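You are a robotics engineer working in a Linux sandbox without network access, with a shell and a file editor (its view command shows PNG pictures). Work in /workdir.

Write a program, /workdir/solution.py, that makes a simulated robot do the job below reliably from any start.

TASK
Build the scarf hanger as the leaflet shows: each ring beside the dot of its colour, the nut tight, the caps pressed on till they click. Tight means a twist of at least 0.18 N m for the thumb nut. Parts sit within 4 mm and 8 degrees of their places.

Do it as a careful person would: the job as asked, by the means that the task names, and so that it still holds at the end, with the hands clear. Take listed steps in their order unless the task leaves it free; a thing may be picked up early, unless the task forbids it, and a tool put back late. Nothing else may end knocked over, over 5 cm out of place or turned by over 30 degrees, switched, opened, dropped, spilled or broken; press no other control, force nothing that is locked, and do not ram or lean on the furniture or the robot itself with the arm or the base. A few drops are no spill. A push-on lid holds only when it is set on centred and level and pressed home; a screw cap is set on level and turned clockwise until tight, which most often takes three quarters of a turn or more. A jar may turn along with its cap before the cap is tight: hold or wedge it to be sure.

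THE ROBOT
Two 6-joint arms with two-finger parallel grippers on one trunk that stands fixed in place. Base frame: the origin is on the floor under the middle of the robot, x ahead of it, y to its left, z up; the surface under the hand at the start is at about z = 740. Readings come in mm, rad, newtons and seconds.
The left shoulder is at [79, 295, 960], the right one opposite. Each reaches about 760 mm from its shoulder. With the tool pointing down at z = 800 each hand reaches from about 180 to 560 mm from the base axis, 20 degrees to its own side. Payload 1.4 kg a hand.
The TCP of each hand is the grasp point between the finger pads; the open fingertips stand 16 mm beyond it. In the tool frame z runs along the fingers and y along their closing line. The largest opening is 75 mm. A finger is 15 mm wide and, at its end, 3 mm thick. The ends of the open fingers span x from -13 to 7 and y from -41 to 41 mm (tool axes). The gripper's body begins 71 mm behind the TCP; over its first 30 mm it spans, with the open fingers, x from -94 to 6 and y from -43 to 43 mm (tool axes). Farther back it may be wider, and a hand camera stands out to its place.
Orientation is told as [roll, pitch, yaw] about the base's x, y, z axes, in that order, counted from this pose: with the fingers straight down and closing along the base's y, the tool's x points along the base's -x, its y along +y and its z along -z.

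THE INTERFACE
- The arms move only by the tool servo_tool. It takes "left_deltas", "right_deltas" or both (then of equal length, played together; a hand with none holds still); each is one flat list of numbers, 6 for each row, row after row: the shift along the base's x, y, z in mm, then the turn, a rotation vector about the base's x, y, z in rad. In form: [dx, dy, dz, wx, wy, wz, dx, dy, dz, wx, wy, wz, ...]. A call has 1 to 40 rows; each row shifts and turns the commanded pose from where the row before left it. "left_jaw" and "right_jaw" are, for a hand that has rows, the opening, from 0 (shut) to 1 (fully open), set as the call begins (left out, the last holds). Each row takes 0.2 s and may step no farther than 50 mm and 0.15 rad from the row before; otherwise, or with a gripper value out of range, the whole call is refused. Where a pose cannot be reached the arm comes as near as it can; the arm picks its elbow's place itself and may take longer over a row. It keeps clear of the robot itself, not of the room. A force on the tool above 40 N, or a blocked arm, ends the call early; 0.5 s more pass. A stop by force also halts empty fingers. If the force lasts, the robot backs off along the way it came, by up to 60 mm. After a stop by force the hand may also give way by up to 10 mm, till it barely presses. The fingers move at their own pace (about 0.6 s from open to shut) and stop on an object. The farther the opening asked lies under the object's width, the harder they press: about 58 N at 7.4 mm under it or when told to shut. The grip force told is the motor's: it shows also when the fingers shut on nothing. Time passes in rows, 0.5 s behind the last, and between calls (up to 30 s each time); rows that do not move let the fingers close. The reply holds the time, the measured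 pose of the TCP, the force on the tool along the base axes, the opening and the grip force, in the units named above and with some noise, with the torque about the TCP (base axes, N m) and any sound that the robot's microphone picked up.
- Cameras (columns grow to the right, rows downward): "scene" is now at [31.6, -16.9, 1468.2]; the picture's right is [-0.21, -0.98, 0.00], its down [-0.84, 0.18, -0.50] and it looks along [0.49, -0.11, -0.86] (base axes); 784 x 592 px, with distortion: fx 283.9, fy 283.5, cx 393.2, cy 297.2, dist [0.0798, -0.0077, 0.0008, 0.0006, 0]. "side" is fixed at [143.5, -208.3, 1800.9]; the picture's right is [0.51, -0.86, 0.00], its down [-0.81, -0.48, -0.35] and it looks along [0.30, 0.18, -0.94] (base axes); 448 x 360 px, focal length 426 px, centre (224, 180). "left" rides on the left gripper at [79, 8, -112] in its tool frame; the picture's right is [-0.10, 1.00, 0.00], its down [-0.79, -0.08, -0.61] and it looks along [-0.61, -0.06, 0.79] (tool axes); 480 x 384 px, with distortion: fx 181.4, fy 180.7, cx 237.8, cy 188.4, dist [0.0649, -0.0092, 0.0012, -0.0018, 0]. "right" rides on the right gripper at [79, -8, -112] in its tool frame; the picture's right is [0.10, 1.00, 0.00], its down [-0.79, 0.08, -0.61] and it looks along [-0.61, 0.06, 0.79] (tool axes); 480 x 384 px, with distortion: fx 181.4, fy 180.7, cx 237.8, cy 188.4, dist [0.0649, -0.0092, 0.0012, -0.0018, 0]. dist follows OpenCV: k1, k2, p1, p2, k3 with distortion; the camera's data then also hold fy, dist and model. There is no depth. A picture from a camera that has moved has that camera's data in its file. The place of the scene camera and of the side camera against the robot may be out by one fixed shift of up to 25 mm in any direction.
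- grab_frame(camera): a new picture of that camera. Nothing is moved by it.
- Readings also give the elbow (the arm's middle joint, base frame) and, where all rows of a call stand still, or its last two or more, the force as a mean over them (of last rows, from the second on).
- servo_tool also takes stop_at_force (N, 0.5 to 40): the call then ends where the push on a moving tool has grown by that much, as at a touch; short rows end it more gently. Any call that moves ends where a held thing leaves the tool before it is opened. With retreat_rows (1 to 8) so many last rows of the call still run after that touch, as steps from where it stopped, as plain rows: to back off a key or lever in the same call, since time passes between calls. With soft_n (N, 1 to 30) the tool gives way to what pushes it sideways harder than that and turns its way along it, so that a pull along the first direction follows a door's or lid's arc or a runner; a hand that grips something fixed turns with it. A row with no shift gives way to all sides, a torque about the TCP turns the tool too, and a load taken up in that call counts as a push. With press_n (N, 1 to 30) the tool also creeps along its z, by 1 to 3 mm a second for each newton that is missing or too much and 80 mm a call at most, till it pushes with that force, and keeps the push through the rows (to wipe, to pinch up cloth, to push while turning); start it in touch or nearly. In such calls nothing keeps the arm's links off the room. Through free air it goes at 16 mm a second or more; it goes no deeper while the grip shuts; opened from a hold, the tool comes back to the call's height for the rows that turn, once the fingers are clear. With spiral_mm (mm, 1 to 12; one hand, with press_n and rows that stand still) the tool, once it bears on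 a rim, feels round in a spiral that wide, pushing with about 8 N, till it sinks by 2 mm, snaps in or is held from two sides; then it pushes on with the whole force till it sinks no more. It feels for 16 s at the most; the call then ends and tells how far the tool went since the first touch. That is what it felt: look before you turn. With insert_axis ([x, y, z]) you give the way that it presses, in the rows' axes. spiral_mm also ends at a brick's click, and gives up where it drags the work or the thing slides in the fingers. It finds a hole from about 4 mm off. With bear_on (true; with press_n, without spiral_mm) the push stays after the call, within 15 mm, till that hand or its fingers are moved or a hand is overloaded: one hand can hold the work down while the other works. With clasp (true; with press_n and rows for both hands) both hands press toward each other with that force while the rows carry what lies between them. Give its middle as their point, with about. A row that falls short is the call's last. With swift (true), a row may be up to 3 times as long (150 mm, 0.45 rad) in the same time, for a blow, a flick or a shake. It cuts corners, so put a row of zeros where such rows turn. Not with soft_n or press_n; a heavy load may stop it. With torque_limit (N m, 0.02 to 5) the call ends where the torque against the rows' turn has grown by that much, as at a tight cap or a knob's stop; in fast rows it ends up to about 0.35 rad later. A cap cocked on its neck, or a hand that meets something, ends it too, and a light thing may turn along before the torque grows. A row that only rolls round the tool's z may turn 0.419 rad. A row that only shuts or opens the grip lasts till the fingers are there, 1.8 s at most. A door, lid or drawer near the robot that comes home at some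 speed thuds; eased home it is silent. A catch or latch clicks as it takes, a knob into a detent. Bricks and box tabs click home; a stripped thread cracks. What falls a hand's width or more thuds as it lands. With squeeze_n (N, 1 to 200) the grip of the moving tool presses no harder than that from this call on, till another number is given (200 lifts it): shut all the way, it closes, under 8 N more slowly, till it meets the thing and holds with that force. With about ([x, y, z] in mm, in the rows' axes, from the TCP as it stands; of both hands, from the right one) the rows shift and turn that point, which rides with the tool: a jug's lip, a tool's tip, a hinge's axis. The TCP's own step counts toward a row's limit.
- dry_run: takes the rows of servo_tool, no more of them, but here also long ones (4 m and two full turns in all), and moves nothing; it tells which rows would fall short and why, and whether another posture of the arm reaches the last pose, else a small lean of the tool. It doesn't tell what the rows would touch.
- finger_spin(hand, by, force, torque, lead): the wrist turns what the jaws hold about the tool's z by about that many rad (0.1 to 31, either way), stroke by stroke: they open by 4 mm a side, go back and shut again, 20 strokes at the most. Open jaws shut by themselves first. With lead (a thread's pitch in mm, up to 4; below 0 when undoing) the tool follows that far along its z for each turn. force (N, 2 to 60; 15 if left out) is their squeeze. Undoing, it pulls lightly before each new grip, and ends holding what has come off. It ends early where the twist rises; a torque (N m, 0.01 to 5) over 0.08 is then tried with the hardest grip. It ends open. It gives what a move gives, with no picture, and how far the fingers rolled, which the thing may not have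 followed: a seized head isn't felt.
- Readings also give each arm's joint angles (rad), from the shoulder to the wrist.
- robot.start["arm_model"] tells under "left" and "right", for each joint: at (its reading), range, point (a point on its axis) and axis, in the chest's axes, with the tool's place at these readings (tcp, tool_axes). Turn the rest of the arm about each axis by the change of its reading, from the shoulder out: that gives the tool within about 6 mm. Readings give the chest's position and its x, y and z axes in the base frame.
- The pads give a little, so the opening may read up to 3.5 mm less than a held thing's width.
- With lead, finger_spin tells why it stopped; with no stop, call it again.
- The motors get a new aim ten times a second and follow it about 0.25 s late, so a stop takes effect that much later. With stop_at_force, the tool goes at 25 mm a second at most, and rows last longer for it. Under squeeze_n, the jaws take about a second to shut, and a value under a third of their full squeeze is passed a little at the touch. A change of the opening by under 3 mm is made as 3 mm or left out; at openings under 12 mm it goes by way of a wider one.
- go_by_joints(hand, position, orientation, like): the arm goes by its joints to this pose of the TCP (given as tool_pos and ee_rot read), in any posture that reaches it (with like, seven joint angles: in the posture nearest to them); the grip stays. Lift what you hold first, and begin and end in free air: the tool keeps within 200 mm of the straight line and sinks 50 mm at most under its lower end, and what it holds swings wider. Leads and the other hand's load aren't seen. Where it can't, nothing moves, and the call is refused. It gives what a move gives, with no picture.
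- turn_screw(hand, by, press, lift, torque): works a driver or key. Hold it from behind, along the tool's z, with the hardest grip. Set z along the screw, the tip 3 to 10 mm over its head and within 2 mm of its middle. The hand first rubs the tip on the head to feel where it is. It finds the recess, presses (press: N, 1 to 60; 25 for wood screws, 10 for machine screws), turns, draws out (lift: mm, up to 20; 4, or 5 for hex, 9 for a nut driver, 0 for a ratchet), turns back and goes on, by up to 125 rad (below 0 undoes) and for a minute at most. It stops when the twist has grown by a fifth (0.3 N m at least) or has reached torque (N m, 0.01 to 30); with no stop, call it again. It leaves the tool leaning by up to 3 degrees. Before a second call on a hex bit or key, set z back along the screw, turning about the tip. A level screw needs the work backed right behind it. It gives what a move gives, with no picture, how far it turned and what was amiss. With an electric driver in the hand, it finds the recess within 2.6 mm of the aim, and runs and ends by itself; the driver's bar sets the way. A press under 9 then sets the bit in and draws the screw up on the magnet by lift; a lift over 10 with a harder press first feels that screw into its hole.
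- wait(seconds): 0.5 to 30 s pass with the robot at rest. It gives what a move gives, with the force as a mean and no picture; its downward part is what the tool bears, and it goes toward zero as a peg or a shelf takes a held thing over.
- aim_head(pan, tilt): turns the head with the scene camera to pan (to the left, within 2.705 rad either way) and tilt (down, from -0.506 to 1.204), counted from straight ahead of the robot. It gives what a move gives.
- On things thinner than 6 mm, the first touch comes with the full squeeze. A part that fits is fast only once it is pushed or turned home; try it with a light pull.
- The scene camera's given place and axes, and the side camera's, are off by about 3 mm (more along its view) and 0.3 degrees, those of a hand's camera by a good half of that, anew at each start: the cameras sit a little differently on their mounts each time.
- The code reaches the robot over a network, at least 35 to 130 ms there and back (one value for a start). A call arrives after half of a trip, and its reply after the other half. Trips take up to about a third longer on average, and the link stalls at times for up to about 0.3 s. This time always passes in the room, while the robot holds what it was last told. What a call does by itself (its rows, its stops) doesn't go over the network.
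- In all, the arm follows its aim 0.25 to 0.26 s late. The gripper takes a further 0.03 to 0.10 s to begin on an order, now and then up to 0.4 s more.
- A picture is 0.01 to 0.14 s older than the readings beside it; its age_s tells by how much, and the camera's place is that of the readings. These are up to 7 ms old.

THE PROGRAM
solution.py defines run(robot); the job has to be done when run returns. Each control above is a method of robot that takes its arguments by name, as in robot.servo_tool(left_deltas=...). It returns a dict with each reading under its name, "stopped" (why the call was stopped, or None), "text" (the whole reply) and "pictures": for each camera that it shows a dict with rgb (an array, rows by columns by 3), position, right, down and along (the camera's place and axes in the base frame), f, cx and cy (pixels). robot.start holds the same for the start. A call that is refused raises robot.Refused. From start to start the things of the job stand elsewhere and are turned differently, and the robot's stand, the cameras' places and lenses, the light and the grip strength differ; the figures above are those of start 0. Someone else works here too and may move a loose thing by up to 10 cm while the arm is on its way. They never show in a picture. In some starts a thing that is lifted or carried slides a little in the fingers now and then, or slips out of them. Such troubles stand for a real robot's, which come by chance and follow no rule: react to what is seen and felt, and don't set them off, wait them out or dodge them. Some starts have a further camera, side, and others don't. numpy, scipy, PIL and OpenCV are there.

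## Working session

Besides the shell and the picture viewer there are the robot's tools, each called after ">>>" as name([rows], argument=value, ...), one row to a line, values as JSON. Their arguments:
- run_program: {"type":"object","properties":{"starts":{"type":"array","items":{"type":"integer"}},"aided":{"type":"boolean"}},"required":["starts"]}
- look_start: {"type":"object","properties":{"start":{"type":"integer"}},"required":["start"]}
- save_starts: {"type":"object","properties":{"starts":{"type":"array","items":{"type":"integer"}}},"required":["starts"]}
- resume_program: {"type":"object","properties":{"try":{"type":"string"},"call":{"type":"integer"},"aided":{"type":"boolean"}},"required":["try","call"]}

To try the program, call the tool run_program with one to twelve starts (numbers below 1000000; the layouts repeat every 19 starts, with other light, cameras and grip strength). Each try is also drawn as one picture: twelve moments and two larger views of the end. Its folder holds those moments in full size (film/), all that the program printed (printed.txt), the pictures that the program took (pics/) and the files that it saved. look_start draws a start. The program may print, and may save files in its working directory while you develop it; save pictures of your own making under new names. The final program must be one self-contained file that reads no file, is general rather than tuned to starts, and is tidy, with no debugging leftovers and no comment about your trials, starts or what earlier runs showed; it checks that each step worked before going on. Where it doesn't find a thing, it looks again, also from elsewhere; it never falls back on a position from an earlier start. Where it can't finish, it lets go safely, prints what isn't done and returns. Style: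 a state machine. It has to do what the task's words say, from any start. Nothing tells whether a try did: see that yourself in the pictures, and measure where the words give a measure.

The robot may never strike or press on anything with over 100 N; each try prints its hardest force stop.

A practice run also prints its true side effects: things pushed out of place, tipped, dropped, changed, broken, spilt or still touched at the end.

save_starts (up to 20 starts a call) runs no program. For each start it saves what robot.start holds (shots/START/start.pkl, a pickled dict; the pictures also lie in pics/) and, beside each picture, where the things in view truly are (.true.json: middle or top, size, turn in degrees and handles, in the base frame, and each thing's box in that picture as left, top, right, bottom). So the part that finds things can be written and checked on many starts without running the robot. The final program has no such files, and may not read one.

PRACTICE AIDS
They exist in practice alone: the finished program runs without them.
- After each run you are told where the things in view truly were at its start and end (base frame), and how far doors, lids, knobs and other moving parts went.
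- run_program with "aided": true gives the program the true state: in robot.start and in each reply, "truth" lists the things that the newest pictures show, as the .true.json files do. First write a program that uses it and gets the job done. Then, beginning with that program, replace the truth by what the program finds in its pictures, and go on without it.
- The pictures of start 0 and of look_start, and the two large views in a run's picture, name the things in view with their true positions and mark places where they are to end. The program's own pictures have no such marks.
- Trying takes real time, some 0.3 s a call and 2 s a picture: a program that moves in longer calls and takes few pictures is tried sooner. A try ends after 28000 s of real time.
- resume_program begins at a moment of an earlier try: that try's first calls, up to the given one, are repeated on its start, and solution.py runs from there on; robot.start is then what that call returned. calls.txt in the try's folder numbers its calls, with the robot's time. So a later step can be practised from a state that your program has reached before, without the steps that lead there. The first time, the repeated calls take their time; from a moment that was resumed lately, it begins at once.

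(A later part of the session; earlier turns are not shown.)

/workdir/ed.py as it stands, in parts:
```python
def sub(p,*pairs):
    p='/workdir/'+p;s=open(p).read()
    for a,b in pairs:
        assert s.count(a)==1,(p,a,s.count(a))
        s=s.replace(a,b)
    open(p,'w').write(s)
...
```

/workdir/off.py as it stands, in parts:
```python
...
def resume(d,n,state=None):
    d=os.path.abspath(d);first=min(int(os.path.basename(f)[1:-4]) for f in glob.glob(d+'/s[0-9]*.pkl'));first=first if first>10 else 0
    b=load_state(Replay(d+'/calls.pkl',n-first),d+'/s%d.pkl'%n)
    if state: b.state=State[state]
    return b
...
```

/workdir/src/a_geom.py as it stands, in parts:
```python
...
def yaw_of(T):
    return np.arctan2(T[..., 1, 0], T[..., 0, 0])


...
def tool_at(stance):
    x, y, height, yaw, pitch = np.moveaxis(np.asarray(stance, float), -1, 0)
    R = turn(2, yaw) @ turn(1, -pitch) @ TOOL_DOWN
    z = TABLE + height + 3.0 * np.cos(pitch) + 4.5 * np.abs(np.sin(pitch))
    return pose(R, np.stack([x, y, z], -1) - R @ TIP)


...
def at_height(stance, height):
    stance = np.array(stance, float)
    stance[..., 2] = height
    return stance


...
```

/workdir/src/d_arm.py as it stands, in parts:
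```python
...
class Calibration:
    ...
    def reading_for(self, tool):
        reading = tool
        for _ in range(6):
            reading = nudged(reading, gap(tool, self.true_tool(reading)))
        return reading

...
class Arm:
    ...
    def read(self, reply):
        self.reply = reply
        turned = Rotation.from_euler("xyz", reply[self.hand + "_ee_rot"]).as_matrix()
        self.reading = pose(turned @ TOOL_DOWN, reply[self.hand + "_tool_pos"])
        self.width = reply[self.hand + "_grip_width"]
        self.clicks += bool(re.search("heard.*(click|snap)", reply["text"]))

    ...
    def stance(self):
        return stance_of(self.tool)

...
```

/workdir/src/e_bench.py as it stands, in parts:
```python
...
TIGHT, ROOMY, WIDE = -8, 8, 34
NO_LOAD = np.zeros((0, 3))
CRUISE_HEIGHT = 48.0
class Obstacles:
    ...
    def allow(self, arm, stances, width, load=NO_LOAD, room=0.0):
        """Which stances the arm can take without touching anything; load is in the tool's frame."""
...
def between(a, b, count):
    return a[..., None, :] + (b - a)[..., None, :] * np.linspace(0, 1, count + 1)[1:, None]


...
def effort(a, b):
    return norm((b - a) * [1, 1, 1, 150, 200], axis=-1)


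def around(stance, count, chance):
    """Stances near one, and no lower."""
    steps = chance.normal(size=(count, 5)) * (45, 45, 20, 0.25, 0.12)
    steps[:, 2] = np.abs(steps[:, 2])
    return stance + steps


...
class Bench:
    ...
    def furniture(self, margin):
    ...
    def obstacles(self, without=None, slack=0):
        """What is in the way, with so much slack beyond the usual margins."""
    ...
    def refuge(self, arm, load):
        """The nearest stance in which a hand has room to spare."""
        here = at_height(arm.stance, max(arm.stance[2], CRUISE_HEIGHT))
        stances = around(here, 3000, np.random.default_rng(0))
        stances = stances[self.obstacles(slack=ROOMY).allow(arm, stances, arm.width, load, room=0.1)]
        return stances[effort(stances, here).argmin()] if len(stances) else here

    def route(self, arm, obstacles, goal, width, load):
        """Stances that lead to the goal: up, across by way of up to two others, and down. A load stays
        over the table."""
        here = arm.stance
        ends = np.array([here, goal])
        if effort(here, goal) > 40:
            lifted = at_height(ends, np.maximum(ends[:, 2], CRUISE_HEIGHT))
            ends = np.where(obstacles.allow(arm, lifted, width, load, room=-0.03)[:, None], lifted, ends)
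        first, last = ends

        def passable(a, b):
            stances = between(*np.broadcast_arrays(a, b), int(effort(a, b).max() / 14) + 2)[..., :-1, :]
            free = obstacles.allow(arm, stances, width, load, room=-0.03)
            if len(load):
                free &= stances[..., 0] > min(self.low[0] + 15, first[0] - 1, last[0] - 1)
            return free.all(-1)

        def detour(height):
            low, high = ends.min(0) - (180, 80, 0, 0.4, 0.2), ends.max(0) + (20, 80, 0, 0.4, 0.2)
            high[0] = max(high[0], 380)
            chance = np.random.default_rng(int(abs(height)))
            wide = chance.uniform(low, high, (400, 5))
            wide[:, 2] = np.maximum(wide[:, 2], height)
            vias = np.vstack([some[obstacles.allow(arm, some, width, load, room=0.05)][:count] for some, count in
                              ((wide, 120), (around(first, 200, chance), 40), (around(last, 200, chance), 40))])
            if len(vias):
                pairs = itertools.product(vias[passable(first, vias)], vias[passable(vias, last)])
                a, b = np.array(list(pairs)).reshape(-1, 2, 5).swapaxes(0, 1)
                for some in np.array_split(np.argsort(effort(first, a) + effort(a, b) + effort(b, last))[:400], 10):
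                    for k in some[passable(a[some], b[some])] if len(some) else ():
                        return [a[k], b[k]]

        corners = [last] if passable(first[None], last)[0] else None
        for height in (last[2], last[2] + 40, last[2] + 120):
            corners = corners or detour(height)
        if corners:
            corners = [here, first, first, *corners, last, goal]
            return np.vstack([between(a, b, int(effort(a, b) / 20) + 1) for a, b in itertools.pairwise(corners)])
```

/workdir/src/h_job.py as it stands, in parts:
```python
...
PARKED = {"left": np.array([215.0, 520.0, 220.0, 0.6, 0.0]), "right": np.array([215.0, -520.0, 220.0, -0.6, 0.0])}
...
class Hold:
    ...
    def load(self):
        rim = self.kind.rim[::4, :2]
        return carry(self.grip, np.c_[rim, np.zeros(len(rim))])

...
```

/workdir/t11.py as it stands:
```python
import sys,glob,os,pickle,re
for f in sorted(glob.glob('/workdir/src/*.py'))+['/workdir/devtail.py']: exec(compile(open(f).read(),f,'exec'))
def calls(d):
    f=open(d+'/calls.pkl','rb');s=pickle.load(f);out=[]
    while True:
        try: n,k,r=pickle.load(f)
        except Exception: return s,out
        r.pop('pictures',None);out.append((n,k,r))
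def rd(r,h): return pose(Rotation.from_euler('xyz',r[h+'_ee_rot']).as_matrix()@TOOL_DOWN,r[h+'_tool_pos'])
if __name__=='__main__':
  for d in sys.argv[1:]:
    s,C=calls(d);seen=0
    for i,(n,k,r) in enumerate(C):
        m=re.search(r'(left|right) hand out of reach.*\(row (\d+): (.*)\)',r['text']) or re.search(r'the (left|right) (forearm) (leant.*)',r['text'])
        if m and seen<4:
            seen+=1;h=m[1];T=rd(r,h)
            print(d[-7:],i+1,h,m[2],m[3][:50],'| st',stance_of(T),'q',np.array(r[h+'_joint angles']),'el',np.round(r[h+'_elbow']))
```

```bash
cd /workdir; cat off.py devtail.py build.py final.py xa.py xb.py sm.sh
```

```text
"""python3 off.py RUN_DIR CALL STATE [nstates]: replay from a checkpoint with current sources"""
import sys,glob,os
for f in sorted(glob.glob('/workdir/src/*.py'))+['/workdir/devtail.py']: exec(compile(open(f).read(),f,'exec'))
def resume(d,n,state=None):
    d=os.path.abspath(d);first=min(int(os.path.basename(f)[1:-4]) for f in glob.glob(d+'/s[0-9]*.pkl'));first=first if first>10 else 0
    b=load_state(Replay(d+'/calls.pkl',n-first),d+'/s%d.pkl'%n)
    if state: b.state=State[state]
    return b
def checkpoint(b): print('==',b.state.name)
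if __name__=='__main__':
    b=resume(sys.argv[1],int(sys.argv[2]),sys.argv[3]);os.system('rm -rf /workdir/tmp/rp');os.makedirs('/workdir/tmp/rp');os.chdir('/workdir/tmp/rp')
    try:
        for _ in range(int(sys.argv[4])): checkpoint(b);b.state=getattr(b,b.state.name.lower())()
    except (EOFError,Trouble) as e: print('END',e)


# ======== DEV
import pickle, time, base64, zlib, traceback
np.set_printoptions(precision=2, suppress=True, linewidth=190)
_N=[0];QUIET={'  touch','cand','  lag','bar','  stage','ringcheck'}
def checkpoint(b):
    if b.bench: save_state(b)
    print('==',getattr(b.robot,'n',0)+getattr(b.robot,'base',0),b.state.name,'%.0fs'%b.arms[0].reply['time'],'real %.0f'%(time.time()-_T0))
_T0=time.time()
def overlay(view, fits, tag, k=2):
    im=cv2.resize(np.clip(view.rgb[...,::-1]*110,0,255).astype(np.uint8),None,fx=k,fy=k,interpolation=cv2.INTER_CUBIC)
    im[cv2.resize(view.hidden,None,fx=k,fy=k,interpolation=cv2.INTER_NEAREST)>0,0]+=20
    for f in fits:
        P,_=silhouette(f._outline,f.pose,view.pose[:3,3])
        for u,a,s in zip(view.project(P),f.agree,f.seen):
            if s: cv2.circle(im,tuple(np.round((u+.5)*k-.5).astype(int).tolist()),0,(0,255,0) if a else (0,0,255),-1)
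    _N[0]+=1;cv2.imwrite('o%03d_%s.jpg'%(_N[0],tag.replace(' ','_')),im,[1,92,cv2.IMWRITE_JPEG_SAMPLING_FACTOR,cv2.IMWRITE_JPEG_SAMPLING_FACTOR_444])
_fi=Fit.__init__
def _fi2(self,view,outline,*a,**k):
    self._outline=outline;_fi(self,view,outline,*a,**k)
Fit.__init__=_fi2
def fs(f): return 'n%d/%.2f p%s r%s sw%.2f'%(f.count,f.share,f.pose[:3,3],np.degrees(Rotation.from_matrix(f.pose[:3,:3]).as_euler('xyz')),f.swell)
def note(tag,*a):
    fits=[x for x in a if isinstance(x,Fit)];views=[x for x in a if isinstance(x,View)]
    if tag not in QUIET: print(tag,*[fs(x) if isinstance(x,Fit) else ('%.2f'%x if isinstance(x,float) else x) for x in a if not isinstance(x,View)])
    if views and tag!='cand': overlay(views[0],fits,tag)

KINDS={k.name:k for k in [HOOK,DISC,NUT,CAP,BAR,*RINGS.values()]}
class _P(pickle.Pickler):
    def persistent_id(s,o):
        if isinstance(o,Kind): return o.name
        if isinstance(o,State): return '@s'+o.name
        if o is s.robot: return '@robot'
        if isinstance(o,type) and o.__module__==__name__: return '@c'+o.__name__
        if isinstance(o,type(note)) and o.__module__==__name__: return '@c'+o.__name__
    def reducer_override(s,o):
        if type(o).__module__==__name__ and not isinstance(o,type): return _new,(type(o),),o.__dict__
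        return NotImplemented
def _new(c): return object.__new__(c)
class _U(pickle.Unpickler):
    def persistent_load(s,i): return s.robot if i=='@robot' else State[i[2:]] if i[:2]=='@s' else globals()[i[2:]] if i[:2]=='@c' else KINDS[i]
def save_state(b,name=None):
    n=getattr(b.robot,'n',0)+getattr(b.robot,'base',0)
    with open(name or 's%d.pkl'%n,'wb') as f:
        p=_P(f);p.robot=b.robot;fx=b.bench.fixed;b.bench.fixed=None;p.dump((n,{k:v for k,v in b.__dict__.items() if not callable(v)}));b.bench.fixed=fx

def load_state(robot,name):
    u=_U(open(name,'rb'));u.robot=robot;n,d=u.load();robot.base=n;b=_new(Builder);b.__dict__.update(d)
    b.bench.fixed={m:b.bench.furniture(16+m) for m in (-8,0,8,34)};return b
def tr(a,name):
    return [(t['centre'],t.get('yaw')) for t in a.reply.get('truth',[]) if t['name']==name]
LIMIT=[1800,4200]
class Recorder:
    def __init__(s,robot):
        s.robot=robot;s.start=robot.start;s.Refused=robot.Refused;s.base=0;s.t0=time.time();s.f=open('calls.pkl','wb');pickle.dump(dict(robot.start),s.f);s.n=0
    def __getattr__(s,name):
        def call(**k):
            if s.n>LIMIT[0] or time.time()-s.t0>LIMIT[1]: print('WATCHDOG');raise SystemExit
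            r=getattr(s.robot,name)(**k);s.n+=1;pickle.dump((name,k,dict(r)),s.f);s.f.flush()
            for l in r['text'].split('\n'):
                if not l.startswith(('time','left_','right_','left j','right j','chest','head pan','taken','truth')): print('  TEXT',s.n+s.base,l[:160])
            return r
        return call
class Replay:
    class Refused(Exception): pass
    def __init__(s,path,skip=0):
        s.f=open(path,'rb');s.start=pickle.load(s.f);s.n=0;s.base=0
        for _ in range(skip): pickle.load(s.f)
    def __getattr__(s,name):
        def call(**k):
            n,kk,r=pickle.load(s.f);s.n+=1
            if n!=name: raise EOFError('diverged at %d %s %s'%(s.n,n,name))
            return r
        return call
import sys,glob
s=''.join(open(f).read() for f in sorted(glob.glob('/workdir/src/*.py')))
s+=open('/workdir/devtail.py').read()
for f in sys.argv[1:]: s+=open(f).read()
open('/workdir/solution.py','w').write(s);compile(s,'solution.py','exec')
import ast,glob,re,sys,collections
s=''.join(open(f).read() for f in sorted(glob.glob('/workdir/src/*.py')))
L=s.split('\n');drop=set()
for n in ast.walk(ast.parse(s)):
    if isinstance(n,ast.Expr) and isinstance(n.value,ast.Call) and getattr(n.value.func,'id','') in('note','checkpoint'):
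        drop|=set(range(n.lineno-1,n.end_lineno))
s='\n'.join(l for i,l in enumerate(L) if i not in drop).rstrip('\n')+'\n\n\ndef run(robot):\n    Builder(robot).run()\n'
t=ast.parse(s);out=sys.argv[1] if len(sys.argv)>1 else '/workdir/solution.py';open(out,'w').write(s)
for i,l in enumerate(s.split('\n')):
    if len(l)>120: print('long',i+1,l.strip()[:70])
words=collections.Counter(re.findall(r'\w+',s))
for n in ast.walk(t):
    nm=n.name if isinstance(n,(ast.FunctionDef,ast.ClassDef)) else n.id if isinstance(n,ast.Name) and isinstance(n.ctx,ast.Store) else n.attr if isinstance(n,ast.Attribute) and isinstance(n.ctx,ast.Store) else None
    if nm and words[nm]<2 and nm not in('run','__init__'): print('unused',nm)
loads={n.attr for n in ast.walk(t) if isinstance(n,ast.Attribute) and isinstance(n.ctx,ast.Load)}
print('attrs never read',{n.attr for n in ast.walk(t) if isinstance(n,ast.Attribute) and isinstance(n.ctx,ast.Store)}-loads)
for f in ast.walk(t):
    if isinstance(f,ast.FunctionDef):
        st={n.id for n in ast.walk(f) if isinstance(n,ast.Name) and isinstance(n.ctx,ast.Store)}|{a.arg for a in f.args.args}
        ld={n.id for n in ast.walk(f) if isinstance(n,ast.Name) and isinstance(n.ctx,ast.Load)}
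        if st-ld-{'_','self'}: print('local',f.name,st-ld-{'_','self'})
print(len(s.split('\n')),'lines')
def run(robot):
    try: Builder(Recorder(robot)).run()
    except Exception: traceback.print_exc(file=__import__('sys').stdout)
    print('-'*2000)
_ph=Arm.press_home;_skip=[1]
def _ph2(self):
    if _skip[0]:
        _skip[0]=0;print('SKIPPED PRESS');return False
    return _ph(self)
Arm.press_home=_ph2
#!/bin/bash
# summary of a run
for d in runs/$1_start*; do echo "#### $d $(grep '^==' $d/printed.txt | tail -1)"; grep -nE "^Trying|TEXT|Traceback|WATCHDOG|^Not done|is built|Error" $d/printed.txt | grep -vE "heard: snap|torque grew" | sed 's/approached as far as the arm can: //' | cut -c1-${3:-150} | awk '{k=$0; gsub(/[0-9]+/,"",k); c[k]++; if (c[k]<=2) print}' | head -${2:-10}; done
```

```bash
cd /workdir; cat > t61.py <<'E'
exec(open('/workdir/off.py').read().split("if __name__")[0])
import t11
for n in (172,174,190):
    b=resume('runs/032_start105',n);bench=b.bench;arm=b.arms[0];load=b.hold.load() if b.hold else NO_LOAD
    goal=b.hop.end_grasp.stance(b.hop.goal,26) if b.hold else PARKED['left']
    ref=bench.refuge(arm,load);st=arm.stance
    way=between(at_height(st,ref[2]),ref,8)
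    print(n,st,ref,bench.obstacles(slack=TIGHT).allow(arm,way,arm.width,load,room=-.03).astype(int),bench.furniture(2).allow(arm,np.vstack([st,way]),arm.width,load,room=-.03).astype(int))
    arm.reading=arm.calibration.reading_for(tool_at(ref))
    print('  from refuge',bench.route(arm,bench.obstacles(slack=TIGHT),goal,arm.width,load) is not None,bench.route(arm,bench.obstacles(),goal,arm.width,load) is not None)
E
python3 t61.py; sed -i 's/for _ in range(14):\n            stopped/X/' src/d_arm.py; grep -n "range(14)" src/*.py
```

```text
172 [548.59 233.43  27.03   1.78  -0.  ] [547.28 296.62  72.51   1.8   -0.05] [1 1 1 1 1 1 1 1] [1 1 1 1 1 1 1 1 1]
  from refuge False False
174 [526.38 233.11  79.58   1.78  -0.  ] [552.61 266.3   85.71   1.85  -0.14] [0 0 0 1 1 1 1 1] [0 0 0 1 1 1 1 1 1]
  from refuge False False
190 [548.21 233.89  26.71   1.78   0.  ] [546.9  297.09  72.51   1.8   -0.05] [1 1 1 1 1 1 1 1] [1 1 1 1 1 1 1 1 1]
  from refuge True True
src/d_arm.py:185:        for _ in range(14):
```

```bash
cd /workdir; cat src/g_plan.py src/f_survey.py
```

```text
# ---------------------------------------------------------------- planning

PITCHES = np.radians([0, 8, 16, 24, 32, 40, 47, -30])
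GRIP_HEIGHT, LOOK_HEIGHT, TAB_WIDTH = 2.0, 30.0, 18.4
# The joint room that a hand needs where a part lies, and where it sets one down and has to make up for its grip.
TAKING_ROOM, PLACING_ROOM = 0.06, 0.2


def grasps_round(middle, radius, width, degrees):
    """Grasps as (x, y, tool yaw, width) that close toward the middle of a circle, both ways round."""
    return [(*(middle + radius * np.array([np.cos(a), np.sin(a)])), a + side, width)
            for a in np.radians(degrees) for side in (-np.pi / 2, np.pi / 2)]


RING_GRASPS = np.array(grasps_round(RING_MIDDLE, 0, 2 * RING_OUT, range(-48, 49, 12))
                       + grasps_round(RING_MIDDLE, RING_OUT - 3, 6.0, range(-210, 31, 15))
                       + grasps_round(np.zeros(2), 0, TAB_WIDTH, [0]))
BAR_GRASPS = np.array([(side * x, (back - 37.5) / 2, yaw, back + 37.5)
                       for x, back in ((117, 16), (185, -1)) for side in (-1, 1) for yaw in (0, np.pi)])
GRASPS = {BAR: BAR_GRASPS,
          HOOK: np.array(grasps_round(BOW_MIDDLE, (BOW_OUT + BOW_IN) / 2, BOW_OUT - BOW_IN, range(-34, 171, 12))
                         + grasps_round(NECK_MIDDLE, 0, BOW_OUT - BOW_IN, [132.3])),
          **{ring: RING_GRASPS for ring in RINGS.values()},
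          **{kind: np.array(grasps_round(np.zeros(2), 0, width, range(0, 180, 12)))
             for kind, width in ((DISC, 36), (NUT, 28), (CAP, 17))}}


def opening(width):
    return np.minimum(width + 18, WIDE_OPEN)


def grasp_stances(poses, grasps, pitches):
    """Stances by pose, grasp and pitch."""
    stances = np.zeros(poses.shape[:-2] + (len(grasps), len(pitches), 5))
    stances[..., :3] = carry(poses, np.c_[grasps[:, :2], np.full(len(grasps), GRIP_HEIGHT - TABLE)])[..., None, :]
    stances[..., 3] = wrapped(yaw_of(poses)[..., None] + grasps[:, 2])[..., None]
    stances[..., 4] = pitches
    return stances


def handling_costs(arm, kind, poses, obstacles, room=TAKING_ROOM):
    """How awkward it is to take or set down a part, by pose, grasp and pitch."""
    grasps = GRASPS[kind]
    stances = grasp_stances(poses, grasps, PITCHES)
    allowed = np.zeros(stances.shape[:-1], bool)
    for width in set(grasps[:, 3]):
        some = stances[:, grasps[:, 3] == width]
        allowed[:, grasps[:, 3] == width] = obstacles.allow(arm, some, opening(width), room=room)
    above = stances[allowed] + (0, 0, LOOK_HEIGHT, 0, 0)
    allowed[allowed] = obstacles.allow(arm, above, opening(grasps[:, 3].min()), room=room - 0.03)
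    cramp = np.maximum(0.3 - joint_room(arm.calibration.joints_for(tool_at(stances))), 0)
    unsure = 2 * (PITCHES < 0) + (grasps[:, 3:] == TAB_WIDTH)
    return np.where(allowed, (PITCHES / 0.8) ** 2 + (cramp / 0.22) ** 2 + unsure, np.inf)


@functools.cache
def seating_costs(arm, kind):
    """What it adds, by grasp and pitch, to have to bring a part's hole exactly over its pin: the hole
    should be in plain sight, and near the fingers, since the wrist gives way to a long lever."""
    grasps, costs = GRASPS[kind], 5 * (PITCHES / 0.8) ** 2 + 2 * (np.abs(PITCHES) > 0.35)
    if kind.is_round:
        return costs
    costs = costs + np.maximum(norm(grasps[:, :2], axis=1, keepdims=True) ** 2 - 43 ** 2, 0) / 60 ** 2
    tab = np.c_[box_points(-9, 9, -9, 9), np.full(4, 11)]
    for width in set(grasps[:, 3]):
        view = arm.masked(arm.lens, np.eye(4), width)
        grips = inv(tool_at(grasp_stances(flat(0, 0), grasps[grasps[:, 3] == width], PITCHES))) @ flat(0, 0)
        hidden = 1 - view.shows(view.project(carry(grips, tab)), 12).mean(-1)
        sight = carry(inv(grips), [view.pose[:3, 3]])[..., 0, :]
        slant = norm(sight[..., :2], axis=-1) / sight[..., 2]
        costs[grasps[:, 3] == width] += 4 * hidden + 0.25 * slant ** 2
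    return costs


def footprint(kind, margin):
    """Points that cover a part and a margin round it."""
    corners = np.vstack([piece[::2] if len(piece) > 8 else piece for piece in kind.pieces])
    corners = np.vstack([corners, kind.middle[:2], (0, 0)])
    points = (corners[:, None] + np.vstack([disc_points((0, 0), margin, 6), (0, 0)])).reshape(-1, 2)
    return np.c_[points, np.zeros(len(points))]


def lies_in(zone, part):
    return not zone.clear(carry(levelled(part.pose), footprint(part.kind, 0)) + UP)


def free_spots(bench, kind, obstacles, count, chance):
    """Some poses in which a part may be laid on the table, those that both arms reach first."""
    places = chance.uniform(np.r_[bench.low, -np.pi], np.r_[bench.high, np.pi], (20 * count, 3))
    nearer, farther = np.sort([norm(places[:, :2] - ARM_BASE[hand][:2], axis=1) for hand in HANDS], 0)
    places = places[np.argsort(np.maximum(farther, 560) + chance.exponential(150, len(places)) + 999 * (nearer > 540))]
    poses = flat(places[:, 0], places[:, 1], places[:, 2] * (not kind.is_round))
    points = carry(poses, footprint(kind, 7)) + UP
    return poses[obstacles.clear(points) & (bench.overhang(points) < (-8 if kind.is_round else 7))][:count]


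class Grasp:
    """How an arm takes a thing: where in the thing's frame, across what width, and how it leans."""

    def __init__(self, arm, kind, index, pitch):
        self.arm, self.kind, self.spot, self.pitch = arm, kind, GRASPS[kind][index], PITCHES[pitch]
        self.width = self.spot[3]

    def stance(self, lying, lift=0.0):
        return grasp_stances(lying, self.spot[None], [self.pitch])[0, 0] + (0, 0, lift, 0, 0)


def easiest(arms, kind, costs):
    """The grasp with the least of the costs by arm, grasp and pitch; None where none is possible."""
    k, index, pitch = np.unravel_index(np.argmin(costs), np.shape(costs))
    return Grasp(arms[k], kind, index, pitch) if np.isfinite(np.min(costs)) else None


class Hop:
    """One carry of a part, to a pose on the table or to its seat."""

    def __init__(self, part, grasp, goal, end_grasp, seat, cost):
        self.part, self.grasp = part, grasp
        self.goal, self.end_grasp, self.seat, self.cost = goal, end_grasp, seat, cost


def plan_hop(bench, arms, part, zone, seat, slack, attempt):
    """The first carry of the easiest chain that takes a part to its seat, by way of up to two spots on the
    table where it changes hands or grasp. Without a seat, the carry to a spot outside the zone.
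    Later attempts stray ever farther from the easiest grasp."""
    kind, obstacles, roomy = part.kind, bench.obstacles(part, slack), bench.obstacles(part, ROOMY)
    taken = roomy if seat else Obstacles(np.maximum(roomy.heights, zone.heights))
    known = np.array([part.pose] + ([bench.bar @ seat.pose] if seat else []))
    rooms, spots = np.array([TAKING_ROOM, PLACING_ROOM]) + slack / 130, slice(len(known), None)
    chance = np.random.default_rng(attempt)
    whim = chance.random((len(arms), len(GRASPS[kind]), 1)) + chance.random((len(arms), 1, len(PITCHES)))

    def costs_for(arm):
        at_known = [handling_costs(arm, kind, T[None], obstacles, room) for T, room in zip(known, rooms)]
        return np.vstack([*at_known, handling_costs(arm, kind, poses[spots], roomy, PLACING_ROOM)])

    for spot_count, good_enough in ((0, 2.2), (200, 3.5), (800, np.inf))[not seat:]:
        poses = np.r_[known, free_spots(bench, kind, taken, spot_count, chance)]
        costs = np.stack([costs_for(arm) for arm in arms], 1)
        costs[0] += 0.25 * np.clip(attempt - 1, 0, 4) * (whim - 0.5)
        to_go = np.full(len(poses), np.inf)
        if seat:
            costs[1] += [np.broadcast_to(seating_costs(arm, kind), costs.shape[2:]) for arm in arms]
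            to_go[1] = 0
        else:
            to_go[spots] = norm(poses[spots, :2, 3] - part.pose[:2, 3], axis=1) / 500
        # A round part need not be set down with the yaw that it was taken with.
        links = costs.min(2, keepdims=True) if kind.is_round else costs
        shape, links = links.shape, links.reshape(len(poses), -1)
        for _ in range(2 if seat else 0):
            to_go[spots] = 1 + (links[spots] + (links + to_go[:, None]).min(0)).min(1)
        totals = 1 + links[0] + links + to_go[:, None]
        if totals.min() < good_enough:
            break
    if not np.isfinite(totals.min()):
        return None
    node, k, first, pitch = np.unravel_index(totals.argmin(), shape)
    last = first
    if kind.is_round:
        yaws = GRASPS[kind][:, 2]
        twist = np.abs(wrapped(yaws + yaw_of(poses[node]) - (yaws + yaw_of(poses[0]))[:, None]))
        both = costs[0, k, :, pitch, None] + costs[node, k, :, pitch] + 0.02 * twist
        first, last = np.unravel_index(both.argmin(), both.shape)
    return Hop(part, Grasp(arms[k], kind, first, pitch), poses[node], Grasp(arms[k], kind, last, pitch),
               seat if node < len(known) else None, totals.min())


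def sliding_grasp(bench, arms, site, obstacles):
    """The easiest grasp by which to slide the bar to a site. Its tapering ends would slip out of a grip."""
    costs = np.array([handling_costs(arm, BAR, slide(bench.bar, site, 4), obstacles).max(0) for arm in arms])
    return easiest(arms, BAR, np.where(np.abs(BAR_GRASPS[:, :1]) < 150, costs, np.inf))


SPIN_RADIUS, NUT_GRIP_HEIGHT, NUT_OPENING = 116.0, BAR_TOP + DISC_TOP + 5, 42.0


def longest_stroke(arm, stud, obstacles):
    """The widest range of yaws through which a hand can turn over the stud."""
    yaws = np.arange(-3.1, 3.1, 0.1)
    stances = np.stack(np.broadcast_arrays(*stud[:2], NUT_GRIP_HEIGHT, yaws, 0.0), -1)
    free = (obstacles.allow(arm, stances, NUT_OPENING, room=0.1)
            & obstacles.allow(arm, at_height(stances, 50), NUT_OPENING, room=0.03))
    runs = np.flatnonzero(np.diff(np.r_[0, free, 0])).reshape(-1, 2)
    first, end = max(runs, key=np.diff, default=(0, 1))
    return yaws[first], yaws[end - 1]


def steadying_costs(arm, bar, stud, obstacles):
    """How awkward it is, by grasp and pitch, to straddle the near end of the bar clear of the hand at the nut."""
    stances = grasp_stances(bar, BAR_GRASPS, PITCHES)
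    apart = norm(carry(tool_at(stances), PALM)[..., :2] - stud[:2], axis=-1).min(-1) - SPIN_RADIUS
    possible = (apart > 42) & ((stances[..., 1] - stud[1]) * ARM_BASE[arm.hand][1] > 0)
    costs = handling_costs(arm, BAR, bar[None], obstacles)[0] + np.maximum(48 - apart, 0) / 10
    return np.where(possible, costs, np.inf)


class Tightening:
    """How one arm turns the nut, from the high yaw to the low one, while its peer keeps the bar from turning."""

    def __init__(self, arm, bar, obstacles):
        self.arm, self.stud = arm, carry(bar, [[0, STUD_Y, 0]])[0]
        self.low, self.high = longest_stroke(arm, self.stud, obstacles)
        costs = steadying_costs(arm.peer, bar, self.stud, obstacles)
        self.steadying = easiest([arm.peer], BAR, costs[None])
        self.cost = 4 / (self.high - self.low) - 1.5 + costs.min() if self.high - self.low > 0.8 else np.inf


def plan_tightening(arms, bar, obstacles):
    return min((Tightening(arm, bar, obstacles) for arm in arms), key=lambda plan: plan.cost)


def building_cost(bench, arms, site, seats):
    """How awkward it is to fill these seats with the bar at a site."""
    clamped = bench.seats[2].done
    shapes = [carry(site @ seat.pose, footprint(seat.kind, 0)) for seat in bench.seats if seat.filled or seat in seats]
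    overhang = bench.overhang(np.vstack([carry(site, footprint(BAR, 0))] + shapes[clamped:]))
    points = np.vstack([carry(site, footprint(BAR, 0))] + shapes) + UP
    if overhang > 20 or not bench.fixed[TIGHT].clear(points):
        return np.inf
    cost = max(overhang + 14, 0) / 8 + clamped * max(bench.overhang(points), 0) / 40
    cost += not bench.fixed[ROOMY].clear(points)
    for kind in dict.fromkeys(seat.kind for seat in seats):
        poses = np.array([site @ seat.pose for seat in seats if seat.kind is kind])
        costs = [handling_costs(arm, kind, poses, bench.fixed[0], PLACING_ROOM + 0.02) + seating_costs(arm, kind)
                 for arm in arms]
        cost += np.min(costs, (0, 2, 3)).sum()
        if kind is NUT:
            cost += plan_tightening(arms, site, bench.fixed[0]).cost
    return cost


def choose_site(bench, arms):
    """Where to go on building: where the bar lies, unless it is much easier elsewhere. The bar may be
    moved again between the work at the stud and the work at the pegs."""
    stages = [[seat for seat in seats if not seat.done] for seats in (bench.seats[:3], bench.seats[3:])]
    now, *later = [seats for seats in stages if seats]

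    def cost_at(site, limit):
        cost = building_cost(bench, arms, site, now)
        if cost < limit:
            zone = bench.reserved(site)
            cost += sum(lies_in(zone, part) for part in bench.parts)
            cost += sum(min(building_cost(bench, arms, site, seats), 5) for seats in later)
        return cost

    best, least = bench.bar, cost_at(bench.bar, np.inf)
    x, y, yaw = *bench.bar[:2, 3], yaw_of(bench.bar)
    sites = np.array([flat(x + dx, y + dy, yaw + share * (np.sign(yaw) * np.pi / 2 - yaw))
                      for dx in range(-180, 141, 10) for dy in (0, -35, 35, -70, 70) for share in (1, 0.5)])
    moves = 2.5 + bar_apart(sites, bench.bar) / 100
    for move, site in sorted(zip(moves, sites), key=lambda pair: pair[0]):
        if move < least:
            cost = move + cost_at(site, least - move)
            if cost < least and sliding_grasp(bench, arms, site, bench.fixed[0]):
                best, least = site, cost
    note("site", least, gap(best, bench.bar))
    return best


def grasp_room(bench, arms, part):
    """The room on the table that a hand would need to take a part if nothing else lay near."""
    room = Obstacles()
    costs = [handling_costs(arm, part.kind, part.pose[None], bench.fixed[TIGHT])[0] for arm in arms]
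    if grasp := easiest(arms, part.kind, costs):
        hand = carry(tool_at(grasp.stance(part.pose)), np.vstack([*fingers(opening(grasp.width)), PALM]))
        for point in hand[hand[:, 2] < TABLE + 18]:
            room.add(point[None], 18, 10)
    return room


def plan_fetch(bench, arms, parts, zone, seat, attempt):
    """The easiest carry that brings one of the parts nearer to the seat, or without a seat out of the zone.
    That may be to take away a part that lies in the hand's way."""
    for slack in (0, TIGHT):
        hops = [hop for part in parts if (hop := plan_hop(bench, arms, part, zone, seat, slack, attempt))]
        if hops:
            return min(hops, key=lambda hop: hop.cost)
    for part in parts:
        room = grasp_room(bench, arms, part)
        both = Obstacles(np.maximum(room.heights, zone.heights))
        for other in bench.parts:
            if other is not part and lies_in(room, other):
                if hop := plan_hop(bench, arms, other, both, None, TIGHT, attempt):
                    return hop
    raise Trouble(f"no hand can bring the {parts[0].kind.name} to its place")


# ---------------------------------------------------------------- the survey

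def find_bar(view, low, high):
    """The bar's fit in a picture from afar."""
    spread = np.array([10, 10, 10, 0.003, 0.003, 0.04])
    fits = [seek_bar(view, BAR.outline, T, spread) for _, T in TopView(view, low, high, BAR_TOP).matches(BAR, 10)]
    best = max(fits, key=lambda fit: fit.count, default=None)
    if best is None or best.count < 90:
        raise Trouble("the bar is not in sight")
    return best


def sightings(view, top, kind, count):
    """Up to so many parts of a kind that lie in a top view, the surest first."""
    found = []
    for score, T in top.matches(kind, count + 2):
        fit = Fit(view, kind.outline, T, lying_spread(kind, 4), (2.5, 1.5, 1.5))
        note("cand", kind.name, float(score), fit)
        if score > (0.7 if kind is CAP else 0.38):
            found.append((score + fit.share / 2, Part(kind, levelled(fit.pose))))
    return [part for _, part in sorted(found, key=lambda pair: -pair[0])][:count]


def table_view(bench, view, low=-np.inf, high=np.inf):
    """A top view of the table between low and high, without the hanger."""
    for kind, T in [(BAR, bench.bar)] + bench.seated():
        hide_thing(view, kind, T)
    return TopView(view, np.maximum(low, bench.low - (10, 70)), np.minimum(high, bench.high + (0, 70)))


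def check_rings(bench, view):
    """Reopens the seat of any ring without a cap that a view of the whole table no longer shows there."""
    for seat, cap in zip(bench.seats[3:8], bench.seats[8:]):
        if seat.done and not cap.filled:
            T = bench.bar @ seat.pose
            top = TopView(view, T[:2, 3] - 90, T[:2, 3] + 90)
            note("ringcheck", float(top.score(seat.kind, T)))
            if top.shows(Part(seat.kind, T).place, RING_OUT) and top.score(seat.kind, T) < 0.12:
                seat.filled = seat.checked = seat.done = False


def find_parts(bench, view):
    """Renews the list of loose parts from a view of the whole table. What it hides stays as it was known."""
    top, wanted, parts = table_view(bench, view), [seat.kind for seat in bench.seats if not seat.filled], []
    for kind in dict.fromkeys(wanted):
        found = sightings(view, top, kind, wanted.count(kind))
        found += [part for part in bench.parts if part.kind is kind and not top.shows(part.place)
                  and all(norm(part.place - other.place) > 12 for other in found)]
        parts += found[:wanted.count(kind)]
    bench.parts = parts


def sight_part(bench, view, part):
    """A loose part's fit in a hand's view, at or near its known pose; None if the view does not show it."""
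    kind, reach = part.kind, 25 if part.kind is CAP else 110
    top = table_view(bench, view, part.place - reach, part.place + reach)
    fits = [best_fit(view, kind.outline, T, lying_spread(kind, 4, 3), 4)
            for T in [part.pose] + [T for _, T in top.matches(kind, 3)]]
    merits = [top.score(kind, grounded(fit.pose, view.pose[:3, 3])) + 0.1 * (fit is fits[0])
              + 1.5 * fit.count / max(fit.seen.sum(), fits[0].seen.sum(), 1) for fit in fits]
    note("cand", kind.name, np.array(merits), *fits)
    return fits[np.argmax(merits)] if max(merits) > 1 else None


def outlooks(bench, arm, low, high, marks, slack, attempt):
    """Free stances between low and high, and which of the marks the hand's camera shows well from each."""
    stances = np.random.default_rng(attempt).uniform(low, high, (5000, 5))
    stances = stances[bench.obstacles(slack=slack).allow(arm, stances, WIDE_OPEN, room=0.15)][:400]
    shown = []
    for tool in tool_at(stances):
        view = arm.masked(arm.lens, tool, WIDE_OPEN)
        bench.hide_leaflet(view)
        shown.append(view.shows(view.project(marks), 25) & (norm(marks - view.pose[:3, 3], axis=1) < 300))
    return stances, np.array(shown)


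def calibration_stances(bench, arm, attempt):
    """Stances as unlike as can be that show much of the bar, the one farthest from the leaflet first.
    Each is within reach by what is known of the arm when its turn comes."""
    x, y = bench.bar[:2, 3]
    stances, shown = outlooks(bench, arm, (x - 220, y - 280, 55, -2.6, -0.1), (x + 120, y + 280, 120, 2.6, 0.45),
                              carry(bench.bar, BAR.outline[:, [0, 1, 5]]), WIDE, attempt)
    stances = stances[shown.sum(1) >= min(120, np.quantile(shown.sum(1), 0.8))]
    joints = arm.calibration.joints_for(tool_at(stances)) * [2, 2, 2, 1.5, 2, 0.7]
    chosen = [int(np.argmin(stances[:, 0]))]
    while len(chosen) < 7:
        chosen.append(int(norm(joints[:, None] - joints[chosen], axis=-1).min(1).argmax()))
    stance, obstacles = stances[chosen[0]], bench.obstacles(slack=ROOMY)
    while chosen:
        stance = stances[chosen.pop(int(effort(stances[chosen], stance).argmin()))]
        yield stances[np.argmin(effort(stances, stance) + 999 * ~obstacles.allow(arm, stances, WIDE_OPEN, room=0.12))]
```

```bash
cd /workdir; cat > t62.py <<'E'
exec(open('/workdir/off.py').read().split("if __name__")[0])
import t11
b=resume('runs/032_start105',172);bench=b.bench;arm=b.arms[0];load=b.hold.load()
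goal=b.hop.end_grasp.stance(b.hop.goal,26)
ref=bench.refuge(arm,load);st=arm.stance
print('goal',goal,'leaflet',bench.leaflet[:2,3],np.degrees(yaw_of(bench.leaflet)),bench.low,bench.high,bench.bar[:2,3])
ob=bench.obstacles(slack=TIGHT)
print(ob.allow(arm,np.array([goal,at_height(goal,48)]),arm.width,load,room=-.03))
ch=np.random.default_rng(0)
S=ch.uniform((300,-100,48,-2,-.5),(600,450,200,3,.8),(40000,5));ok=ob.allow(arm,S,arm.width,load,room=0.0)
print(ok.mean())
# rrt-like connectivity
from scipy.spatial import cKDTree
from scipy.sparse.csgraph import dijkstra
from scipy.sparse import coo_matrix
V=np.vstack([ref,at_height(goal,48),S[ok][:3000]]);W=V*[1,1,1,150,200]
d,i=cKDTree(W).query(W,12);a=np.repeat(np.arange(len(V)),11);c=i[:,1:].ravel();dd=d[:,1:].ravel()
fr=ob.allow(arm,between(V[a],V[c],8),arm.width,load,room=-.03).all(-1)
D,P=dijkstra(coo_matrix((dd[fr],(a[fr],c[fr])),(len(V),len(V))).tocsr(),directed=False,indices=0,return_predecessors=True)
print(D[1]);k=1
while k>=0: print(V[k]);k=P[k]
E
python3 t62.py; grep -n "" runs/032_start105/printed.txt | sed -n '/== 15[0-9]/,/== 19/p' | cut -c1-170 | head -40
```

```text
goal [341.83 -27.27  48.     0.84   0.  ] leaflet [467.95 -19.8 ] -83.39188894513255 [ 264.1  -474.86] [659.1  459.14] [324.23 -27.32]
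[ True  True]
0.324625
651.2965585459928
[341.83 -27.27  48.     0.84   0.  ]
[352.93  -5.79  78.3    1.04  -0.04]
[358.39  53.7   69.59   0.98   0.07]
[367.36  73.95  48.22   1.17  -0.09]
[385.32 145.15  72.28   1.52   0.08]
[392.5  202.99  49.45   1.71  -0.13]
[431.24 247.11  74.09   1.58  -0.06]
[433.7  297.59  53.17   1.57  -0.09]
[451.9  329.45  60.01   1.88  -0.09]
[523.24 314.64  57.17   1.98  -0.03]
[547.28 296.62  72.51   1.8   -0.05]
108:== 151 INSPECT 309s real 250
109:SEATED clamp disc n46/0.72 p[341.22 -26.09 750.69] r[ -1.91  -0.04 -89.85] sw0.00 [-0.61 -0.63 -0.52 -0.03 -0.   -0.  ]
110:== 152 SURVEY 309s real 251
111:survey n208/0.77 p[324.4  -27.34 739.56] r[  0.15   0.14 -89.82] sw-0.10 ['th', 'pi', 'or', 'gr', 'bl', 'pu', 'ca', 'ca', 'ca', 'ca', 'ca']
112:== 155 PLAN 319s real 257
113:HOP thumb nut left [ 0.    0.    1.78 28.  ] 0.00 [550.36 243.25] [341.83 -27.27] True 1.90
114:== 155 PICK 319s real 257
115:pick thumb nut n72/0.69 p[550.93 233.11 741.16] r[ 0.06  0.01 -0.  ] sw-0.13 [  0.57 -10.14   1.16]
116:low [-1.04 -0.1 ] 2.09 -2.60
117:shut -0.91 25.20
118:grip n47/0.77 p[ 113.64 -586.64  737.54] r[   0.08    0.02 -102.22] sw-0.06 [0.92 0.16 0.13] 25.20
119:== 172 MOUNT 347s real 272
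120:EXC 
121:Trying to put the part on its pin: the left hand has no free way.
122:== 174 RECOVER 351s real 277
123:== 175 LAY 352s real 278
124:EXC 
125:Trying to set the part down on the table: the left hand has no free way.
126:== 177 RECOVER 355s real 281
127:== 178 LAY 356s real 282
128:EXC 
129:Trying to set the part down on the table: the left hand has no free way.
130:== 180 RECOVER 360s real 286
131:== 181 LAY 361s real 287
132:== 190 SURVEY 379s real 301
```

```bash
cd /workdir; cat t_sim.py sim.sh; head -30 src/a_geom.py
```

```text
"""t_sim.py seed layouts...: planning with perturbations; seed>0 perturbs, odd seeds mirror"""
exec(open('/workdir/t_layouts.py').read().split("if __name__")[0])
QUIET|={'site','HOP'};seed=int(sys.argv[1])
def variant(s):
    B=layout(s);be=B.bench;rng=np.random.default_rng(1000*seed+s)
    for a in B.arms: a.calibration.done=True
    if seed:
        m=-1 if seed%2 else 1;sh=rng.uniform(-1,1,2)*(12,40)
        def tf(T,c=(0,0,0),dy=0):
            p=carry(T,[c])[0];return flat(p[0]+sh[0],m*p[1]+sh[1],(np.pi-yaw_of(T) if m<0 else yaw_of(T))*1+dy)@flat(-c[0],-c[1],0,0)
        ys=np.sort(m*np.array([be.low[1],be.high[1]]))
        lf=flat(be.leaflet[0,3]+sh[0],m*be.leaflet[1,3]+sh[1],np.pi-yaw_of(be.leaflet) if m<0 else yaw_of(be.leaflet))
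        bar=tf(be.bar)
        nb=Bench(bar,COL,np.r_[be.low[0],ys[0]]+sh,np.r_[be.high[0],ys[1]]+sh,lf)
        for p in be.parts:
            for k in range(30):
                q=Part(p.kind,tf(p.pose,p.kind.middle,rng.uniform(-3.1,3.1)*(not p.kind.is_round)*(k<29)))
                pts=carry(q.pose,footprint(q.kind,1))+UP
                if nb.obstacles(slack=TIGHT).clear(pts) and nb.overhang(pts)<0: break
            nb.parts.append(q)
        B.bench=nb
    return B,rng
def sim(s):
    B,rng=variant(s);be=B.bench;t0=time.time();o='%d/%d'%(seed,s);last=None;hops=0;worst=0
    for step in range(90):
        try: st=B.plan()
        except Trouble as e:
            B.setbacks+=1;o+=' !'+str(e)[:14]
            if B.setbacks>2: o+=' FAIL';break
            continue
        if st is State.FINISH: break
        if st is State.SEARCH: be.parts.append(Part(B.seat.kind,flat(450,300)));o+=' ?';continue
        if st is State.SLIDE:
            g=gap(B.site,be.bar);sg=sliding_grasp(be,B.arms,B.site,be.obstacles(BAR));o+=' [%d,%d,%d]%s'%(g[0],g[1],np.degrees(g[5]),sg and round(np.degrees(sg.pitch)))
            if sg is None: B.site=None;B.setbacks+=1;continue
            be.bar=nudged(B.site,rng.normal(size=6)*[2,2,0,0,0,.007]);B.relocating=False
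        elif st is State.TIGHTEN:
            tp=plan_tightening(B.arms,be.bar,be.obstacles(BAR));o+='(%s %.1f %s)'%(tp.arm.hand[0],tp.high-tp.low,round(np.degrees(tp.steadying.pitch)))
            stud=flat(*tp.stud[:2]);be.bar=nudged(stud,rng.normal(size=6)*[5,5,0,0,0,.03]-[0,0,0,0,0,.07])@inv(stud)@be.bar
            B.seat.done=True;B.site=None;B.succeeded()
        elif st is State.PICK:
            h=B.hop;hops+=1;n=h.part.kind.name[0] if h.part.kind is not DISC else 'd'
            o+=('' if n==last else ' '+n)+'%s%d%s'%(h.grasp.arm.hand[0].upper() if h.seat else h.grasp.arm.hand[0],round(np.degrees(h.grasp.pitch)),'t'*int(h.grasp.width==TAB_WIDTH));last=n
            if h.seat:
                be.parts.remove(h.part);h.seat.filled=h.seat.checked=True;h.seat.done=h.seat.kind is not NUT;B.succeeded();last=None;worst=max(worst,h.grasp.pitch)
            else:
                g=flat(*h.grasp.spot[:2],0,0);h.part.pose=nudged(h.goal@g,rng.normal(size=6)*[3,3,0,0,0,.06*(not h.part.kind.is_round)])@inv(g);B.carries+=1
    else: o+=' LOOP'
    print(o,'| hops %d worst %d %.0fs'%(hops,round(np.degrees(worst)),time.time()-t0),flush=True)
    return B
if __name__=='__main__':
    for s in map(int,sys.argv[2:]) if sys.argv[2:] else range(19): sim(s)
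#!/bin/bash
export OMP_NUM_THREADS=1 OPENBLAS_NUM_THREADS=1
timeout 1500 python3 t_sim.py $1 0 1 2 3 4 5 6 7 8 9 > tmp/s$1a.txt 2>&1 &
timeout 1500 python3 t_sim.py $1 10 11 12 13 14 15 16 17 18 > tmp/s$1b.txt 2>&1; wait; cat tmp/s$1a.txt tmp/s$1b.txt
"""Builds the five-ring scarf hanger in the leaflet's order: hook, clamp disc, thumb nut, rings, caps.

Things are found by their colours and placed by fitting their outlines to the edges in a picture. Each
arm first learns its true pose from views of the bar. A part that one hand cannot bring to its seat is
handed on by way of the table. The state machine is the class Builder at the end of this file.

Lengths are in mm, angles in rad, poses are 4 x 4 matrices.
"""
import contextlib
import copy
import enum
import functools
import itertools
import re

import cv2
import numpy as np
from scipy.ndimage import map_coordinates
from scipy.optimize import least_squares, linear_sum_assignment
from scipy.spatial.transform import Rotation

TABLE = 740.0
HANDS = ("left", "right")
UP = np.array([0.0, 0.0, 1.0])
TOOL_DOWN = np.diag([-1.0, 1.0, -1.0])


class Trouble(Exception):
    """A step went wrong in a way that another attempt may mend."""
```

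```bash
cd /workdir; cp -r src bak/src_033pre; cat > tmp/e1.py <<'E'
from ed import sub
s=open('/workdir/src/e_bench.py').read()
i=s.index('    def route(self');
new='''    def route(self, arm, obstacles, goal, width, load):
        """Stances that lead to the goal: up, across and down. A load stays over the table."""
        here = arm.stance
        ends = np.array([here, goal])
        if effort(here, goal) > 40:
            lifted = at_height(ends, np.maximum(ends[:, 2], CRUISE_HEIGHT))
            ends = np.where(obstacles.allow(arm, lifted, width, load, room=-0.03)[:, None], lifted, ends)
        first, last = ends

        def passable(starts, stops):
            ways = [between(a, b, int(effort(a, b) / 12) + 2)[:-1] for a, b in zip(starts, stops)]
            stances = np.vstack(ways)
            free = obstacles.allow(arm, stances, width, load, room=-0.03)
            if len(load):
                free &= stances[:, 0] > min(self.low[0] + 15, first[0] - 1, last[0] - 1)
            return np.logical_and.reduceat(free, np.cumsum([0] + [len(way) for way in ways[:-1]]))

        def detour(count, headroom):
            """The corners of the shortest way through a net of about so many free stances."""
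            low, high = ends.min(0) - (180, 80, 0, 0.4, 0.2), ends.max(0) + (20, 80, headroom, 0.4, 0.2)
            low[2], high[0] = max(low[2], CRUISE_HEIGHT), max(high[0], 380)
            chance = np.random.default_rng(count)
            drawn = [low + (high - low) * chance.random((4 * count, 5))] + [around(end, count, chance) for end in ends]
            vias = np.vstack([ends] + [some[obstacles.allow(arm, some, width, load, room=0.05)][:len(some) // 5]
                                       for some in drawn])
            apart = effort(vias[:, None], vias)
            linked = apart.argsort().argsort() <= 12
            linked[:2, ::1 + count // 300] = True
            a, b = np.nonzero(np.triu(linked | linked.T, 1))
            net = np.zeros(apart.shape)
            net[a, b] = (apart[a, b] + 25) * passable(vias[a], vias[b])
            onward, corners = dijkstra(net, directed=False, indices=1, return_predecessors=True)[1], [0]
            while onward[corners[-1]] >= 0:
                corners.append(onward[corners[-1]])
            return list(vias[corners[1:]])

        corners = [last] if passable([first], [last])[0] else []
        for count, headroom in ((150, 40), (450, 120), (1200, 60)):
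            corners = corners or detour(count, headroom)
        if corners:
            corners = [here, first, first, *corners, last, goal]
            return np.vstack([between(a, b, int(effort(a, b) / 20) + 1) for a, b in itertools.pairwise(corners)])
'''
open('/workdir/src/e_bench.py','w').write(s[:i]+new)
sub('src/a_geom.py',('from scipy.spatial.transform','from scipy.sparse.csgraph import dijkstra\nfrom scipy.spatial.transform'))
E
cat ed.py; PYTHONPATH=. python3 tmp/e1.py; time python3 t61.py
```

```text
def sub(p,*pairs):
    p='/workdir/'+p;s=open(p).read()
    for a,b in pairs:
        assert s.count(a)==1,(p,a,s.count(a))
        s=s.replace(a,b)
    open(p,'w').write(s)
def cut(p,a,b,new):
    p='/workdir/'+p;s=open(p).read();assert s.count(a)==1,(a,s.count(a));i=s.index(a);j=s.index(b,i+1) if b else len(s)
    open(p,'w').write(s[:i]+new+s[j:])
172 [548.59 233.43  27.03   1.78  -0.  ] [547.28 296.62  72.51   1.8   -0.05] [1 1 1 1 1 1 1 1] [1 1 1 1 1 1 1 1 1]
  from refuge True True
174 [526.38 233.11  79.58   1.78  -0.  ] [552.61 266.3   85.71   1.85  -0.14] [0 0 0 1 1 1 1 1] [0 0 0 1 1 1 1 1 1]
  from refuge True True
190 [548.21 233.89  26.71   1.78   0.  ] [546.9  297.09  72.51   1.8   -0.05] [1 1 1 1 1 1 1 1] [1 1 1 1 1 1 1 1 1]
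  from refuge True True
real	0m2.452s
user	0m2.271s
sys	0m0.323s
```

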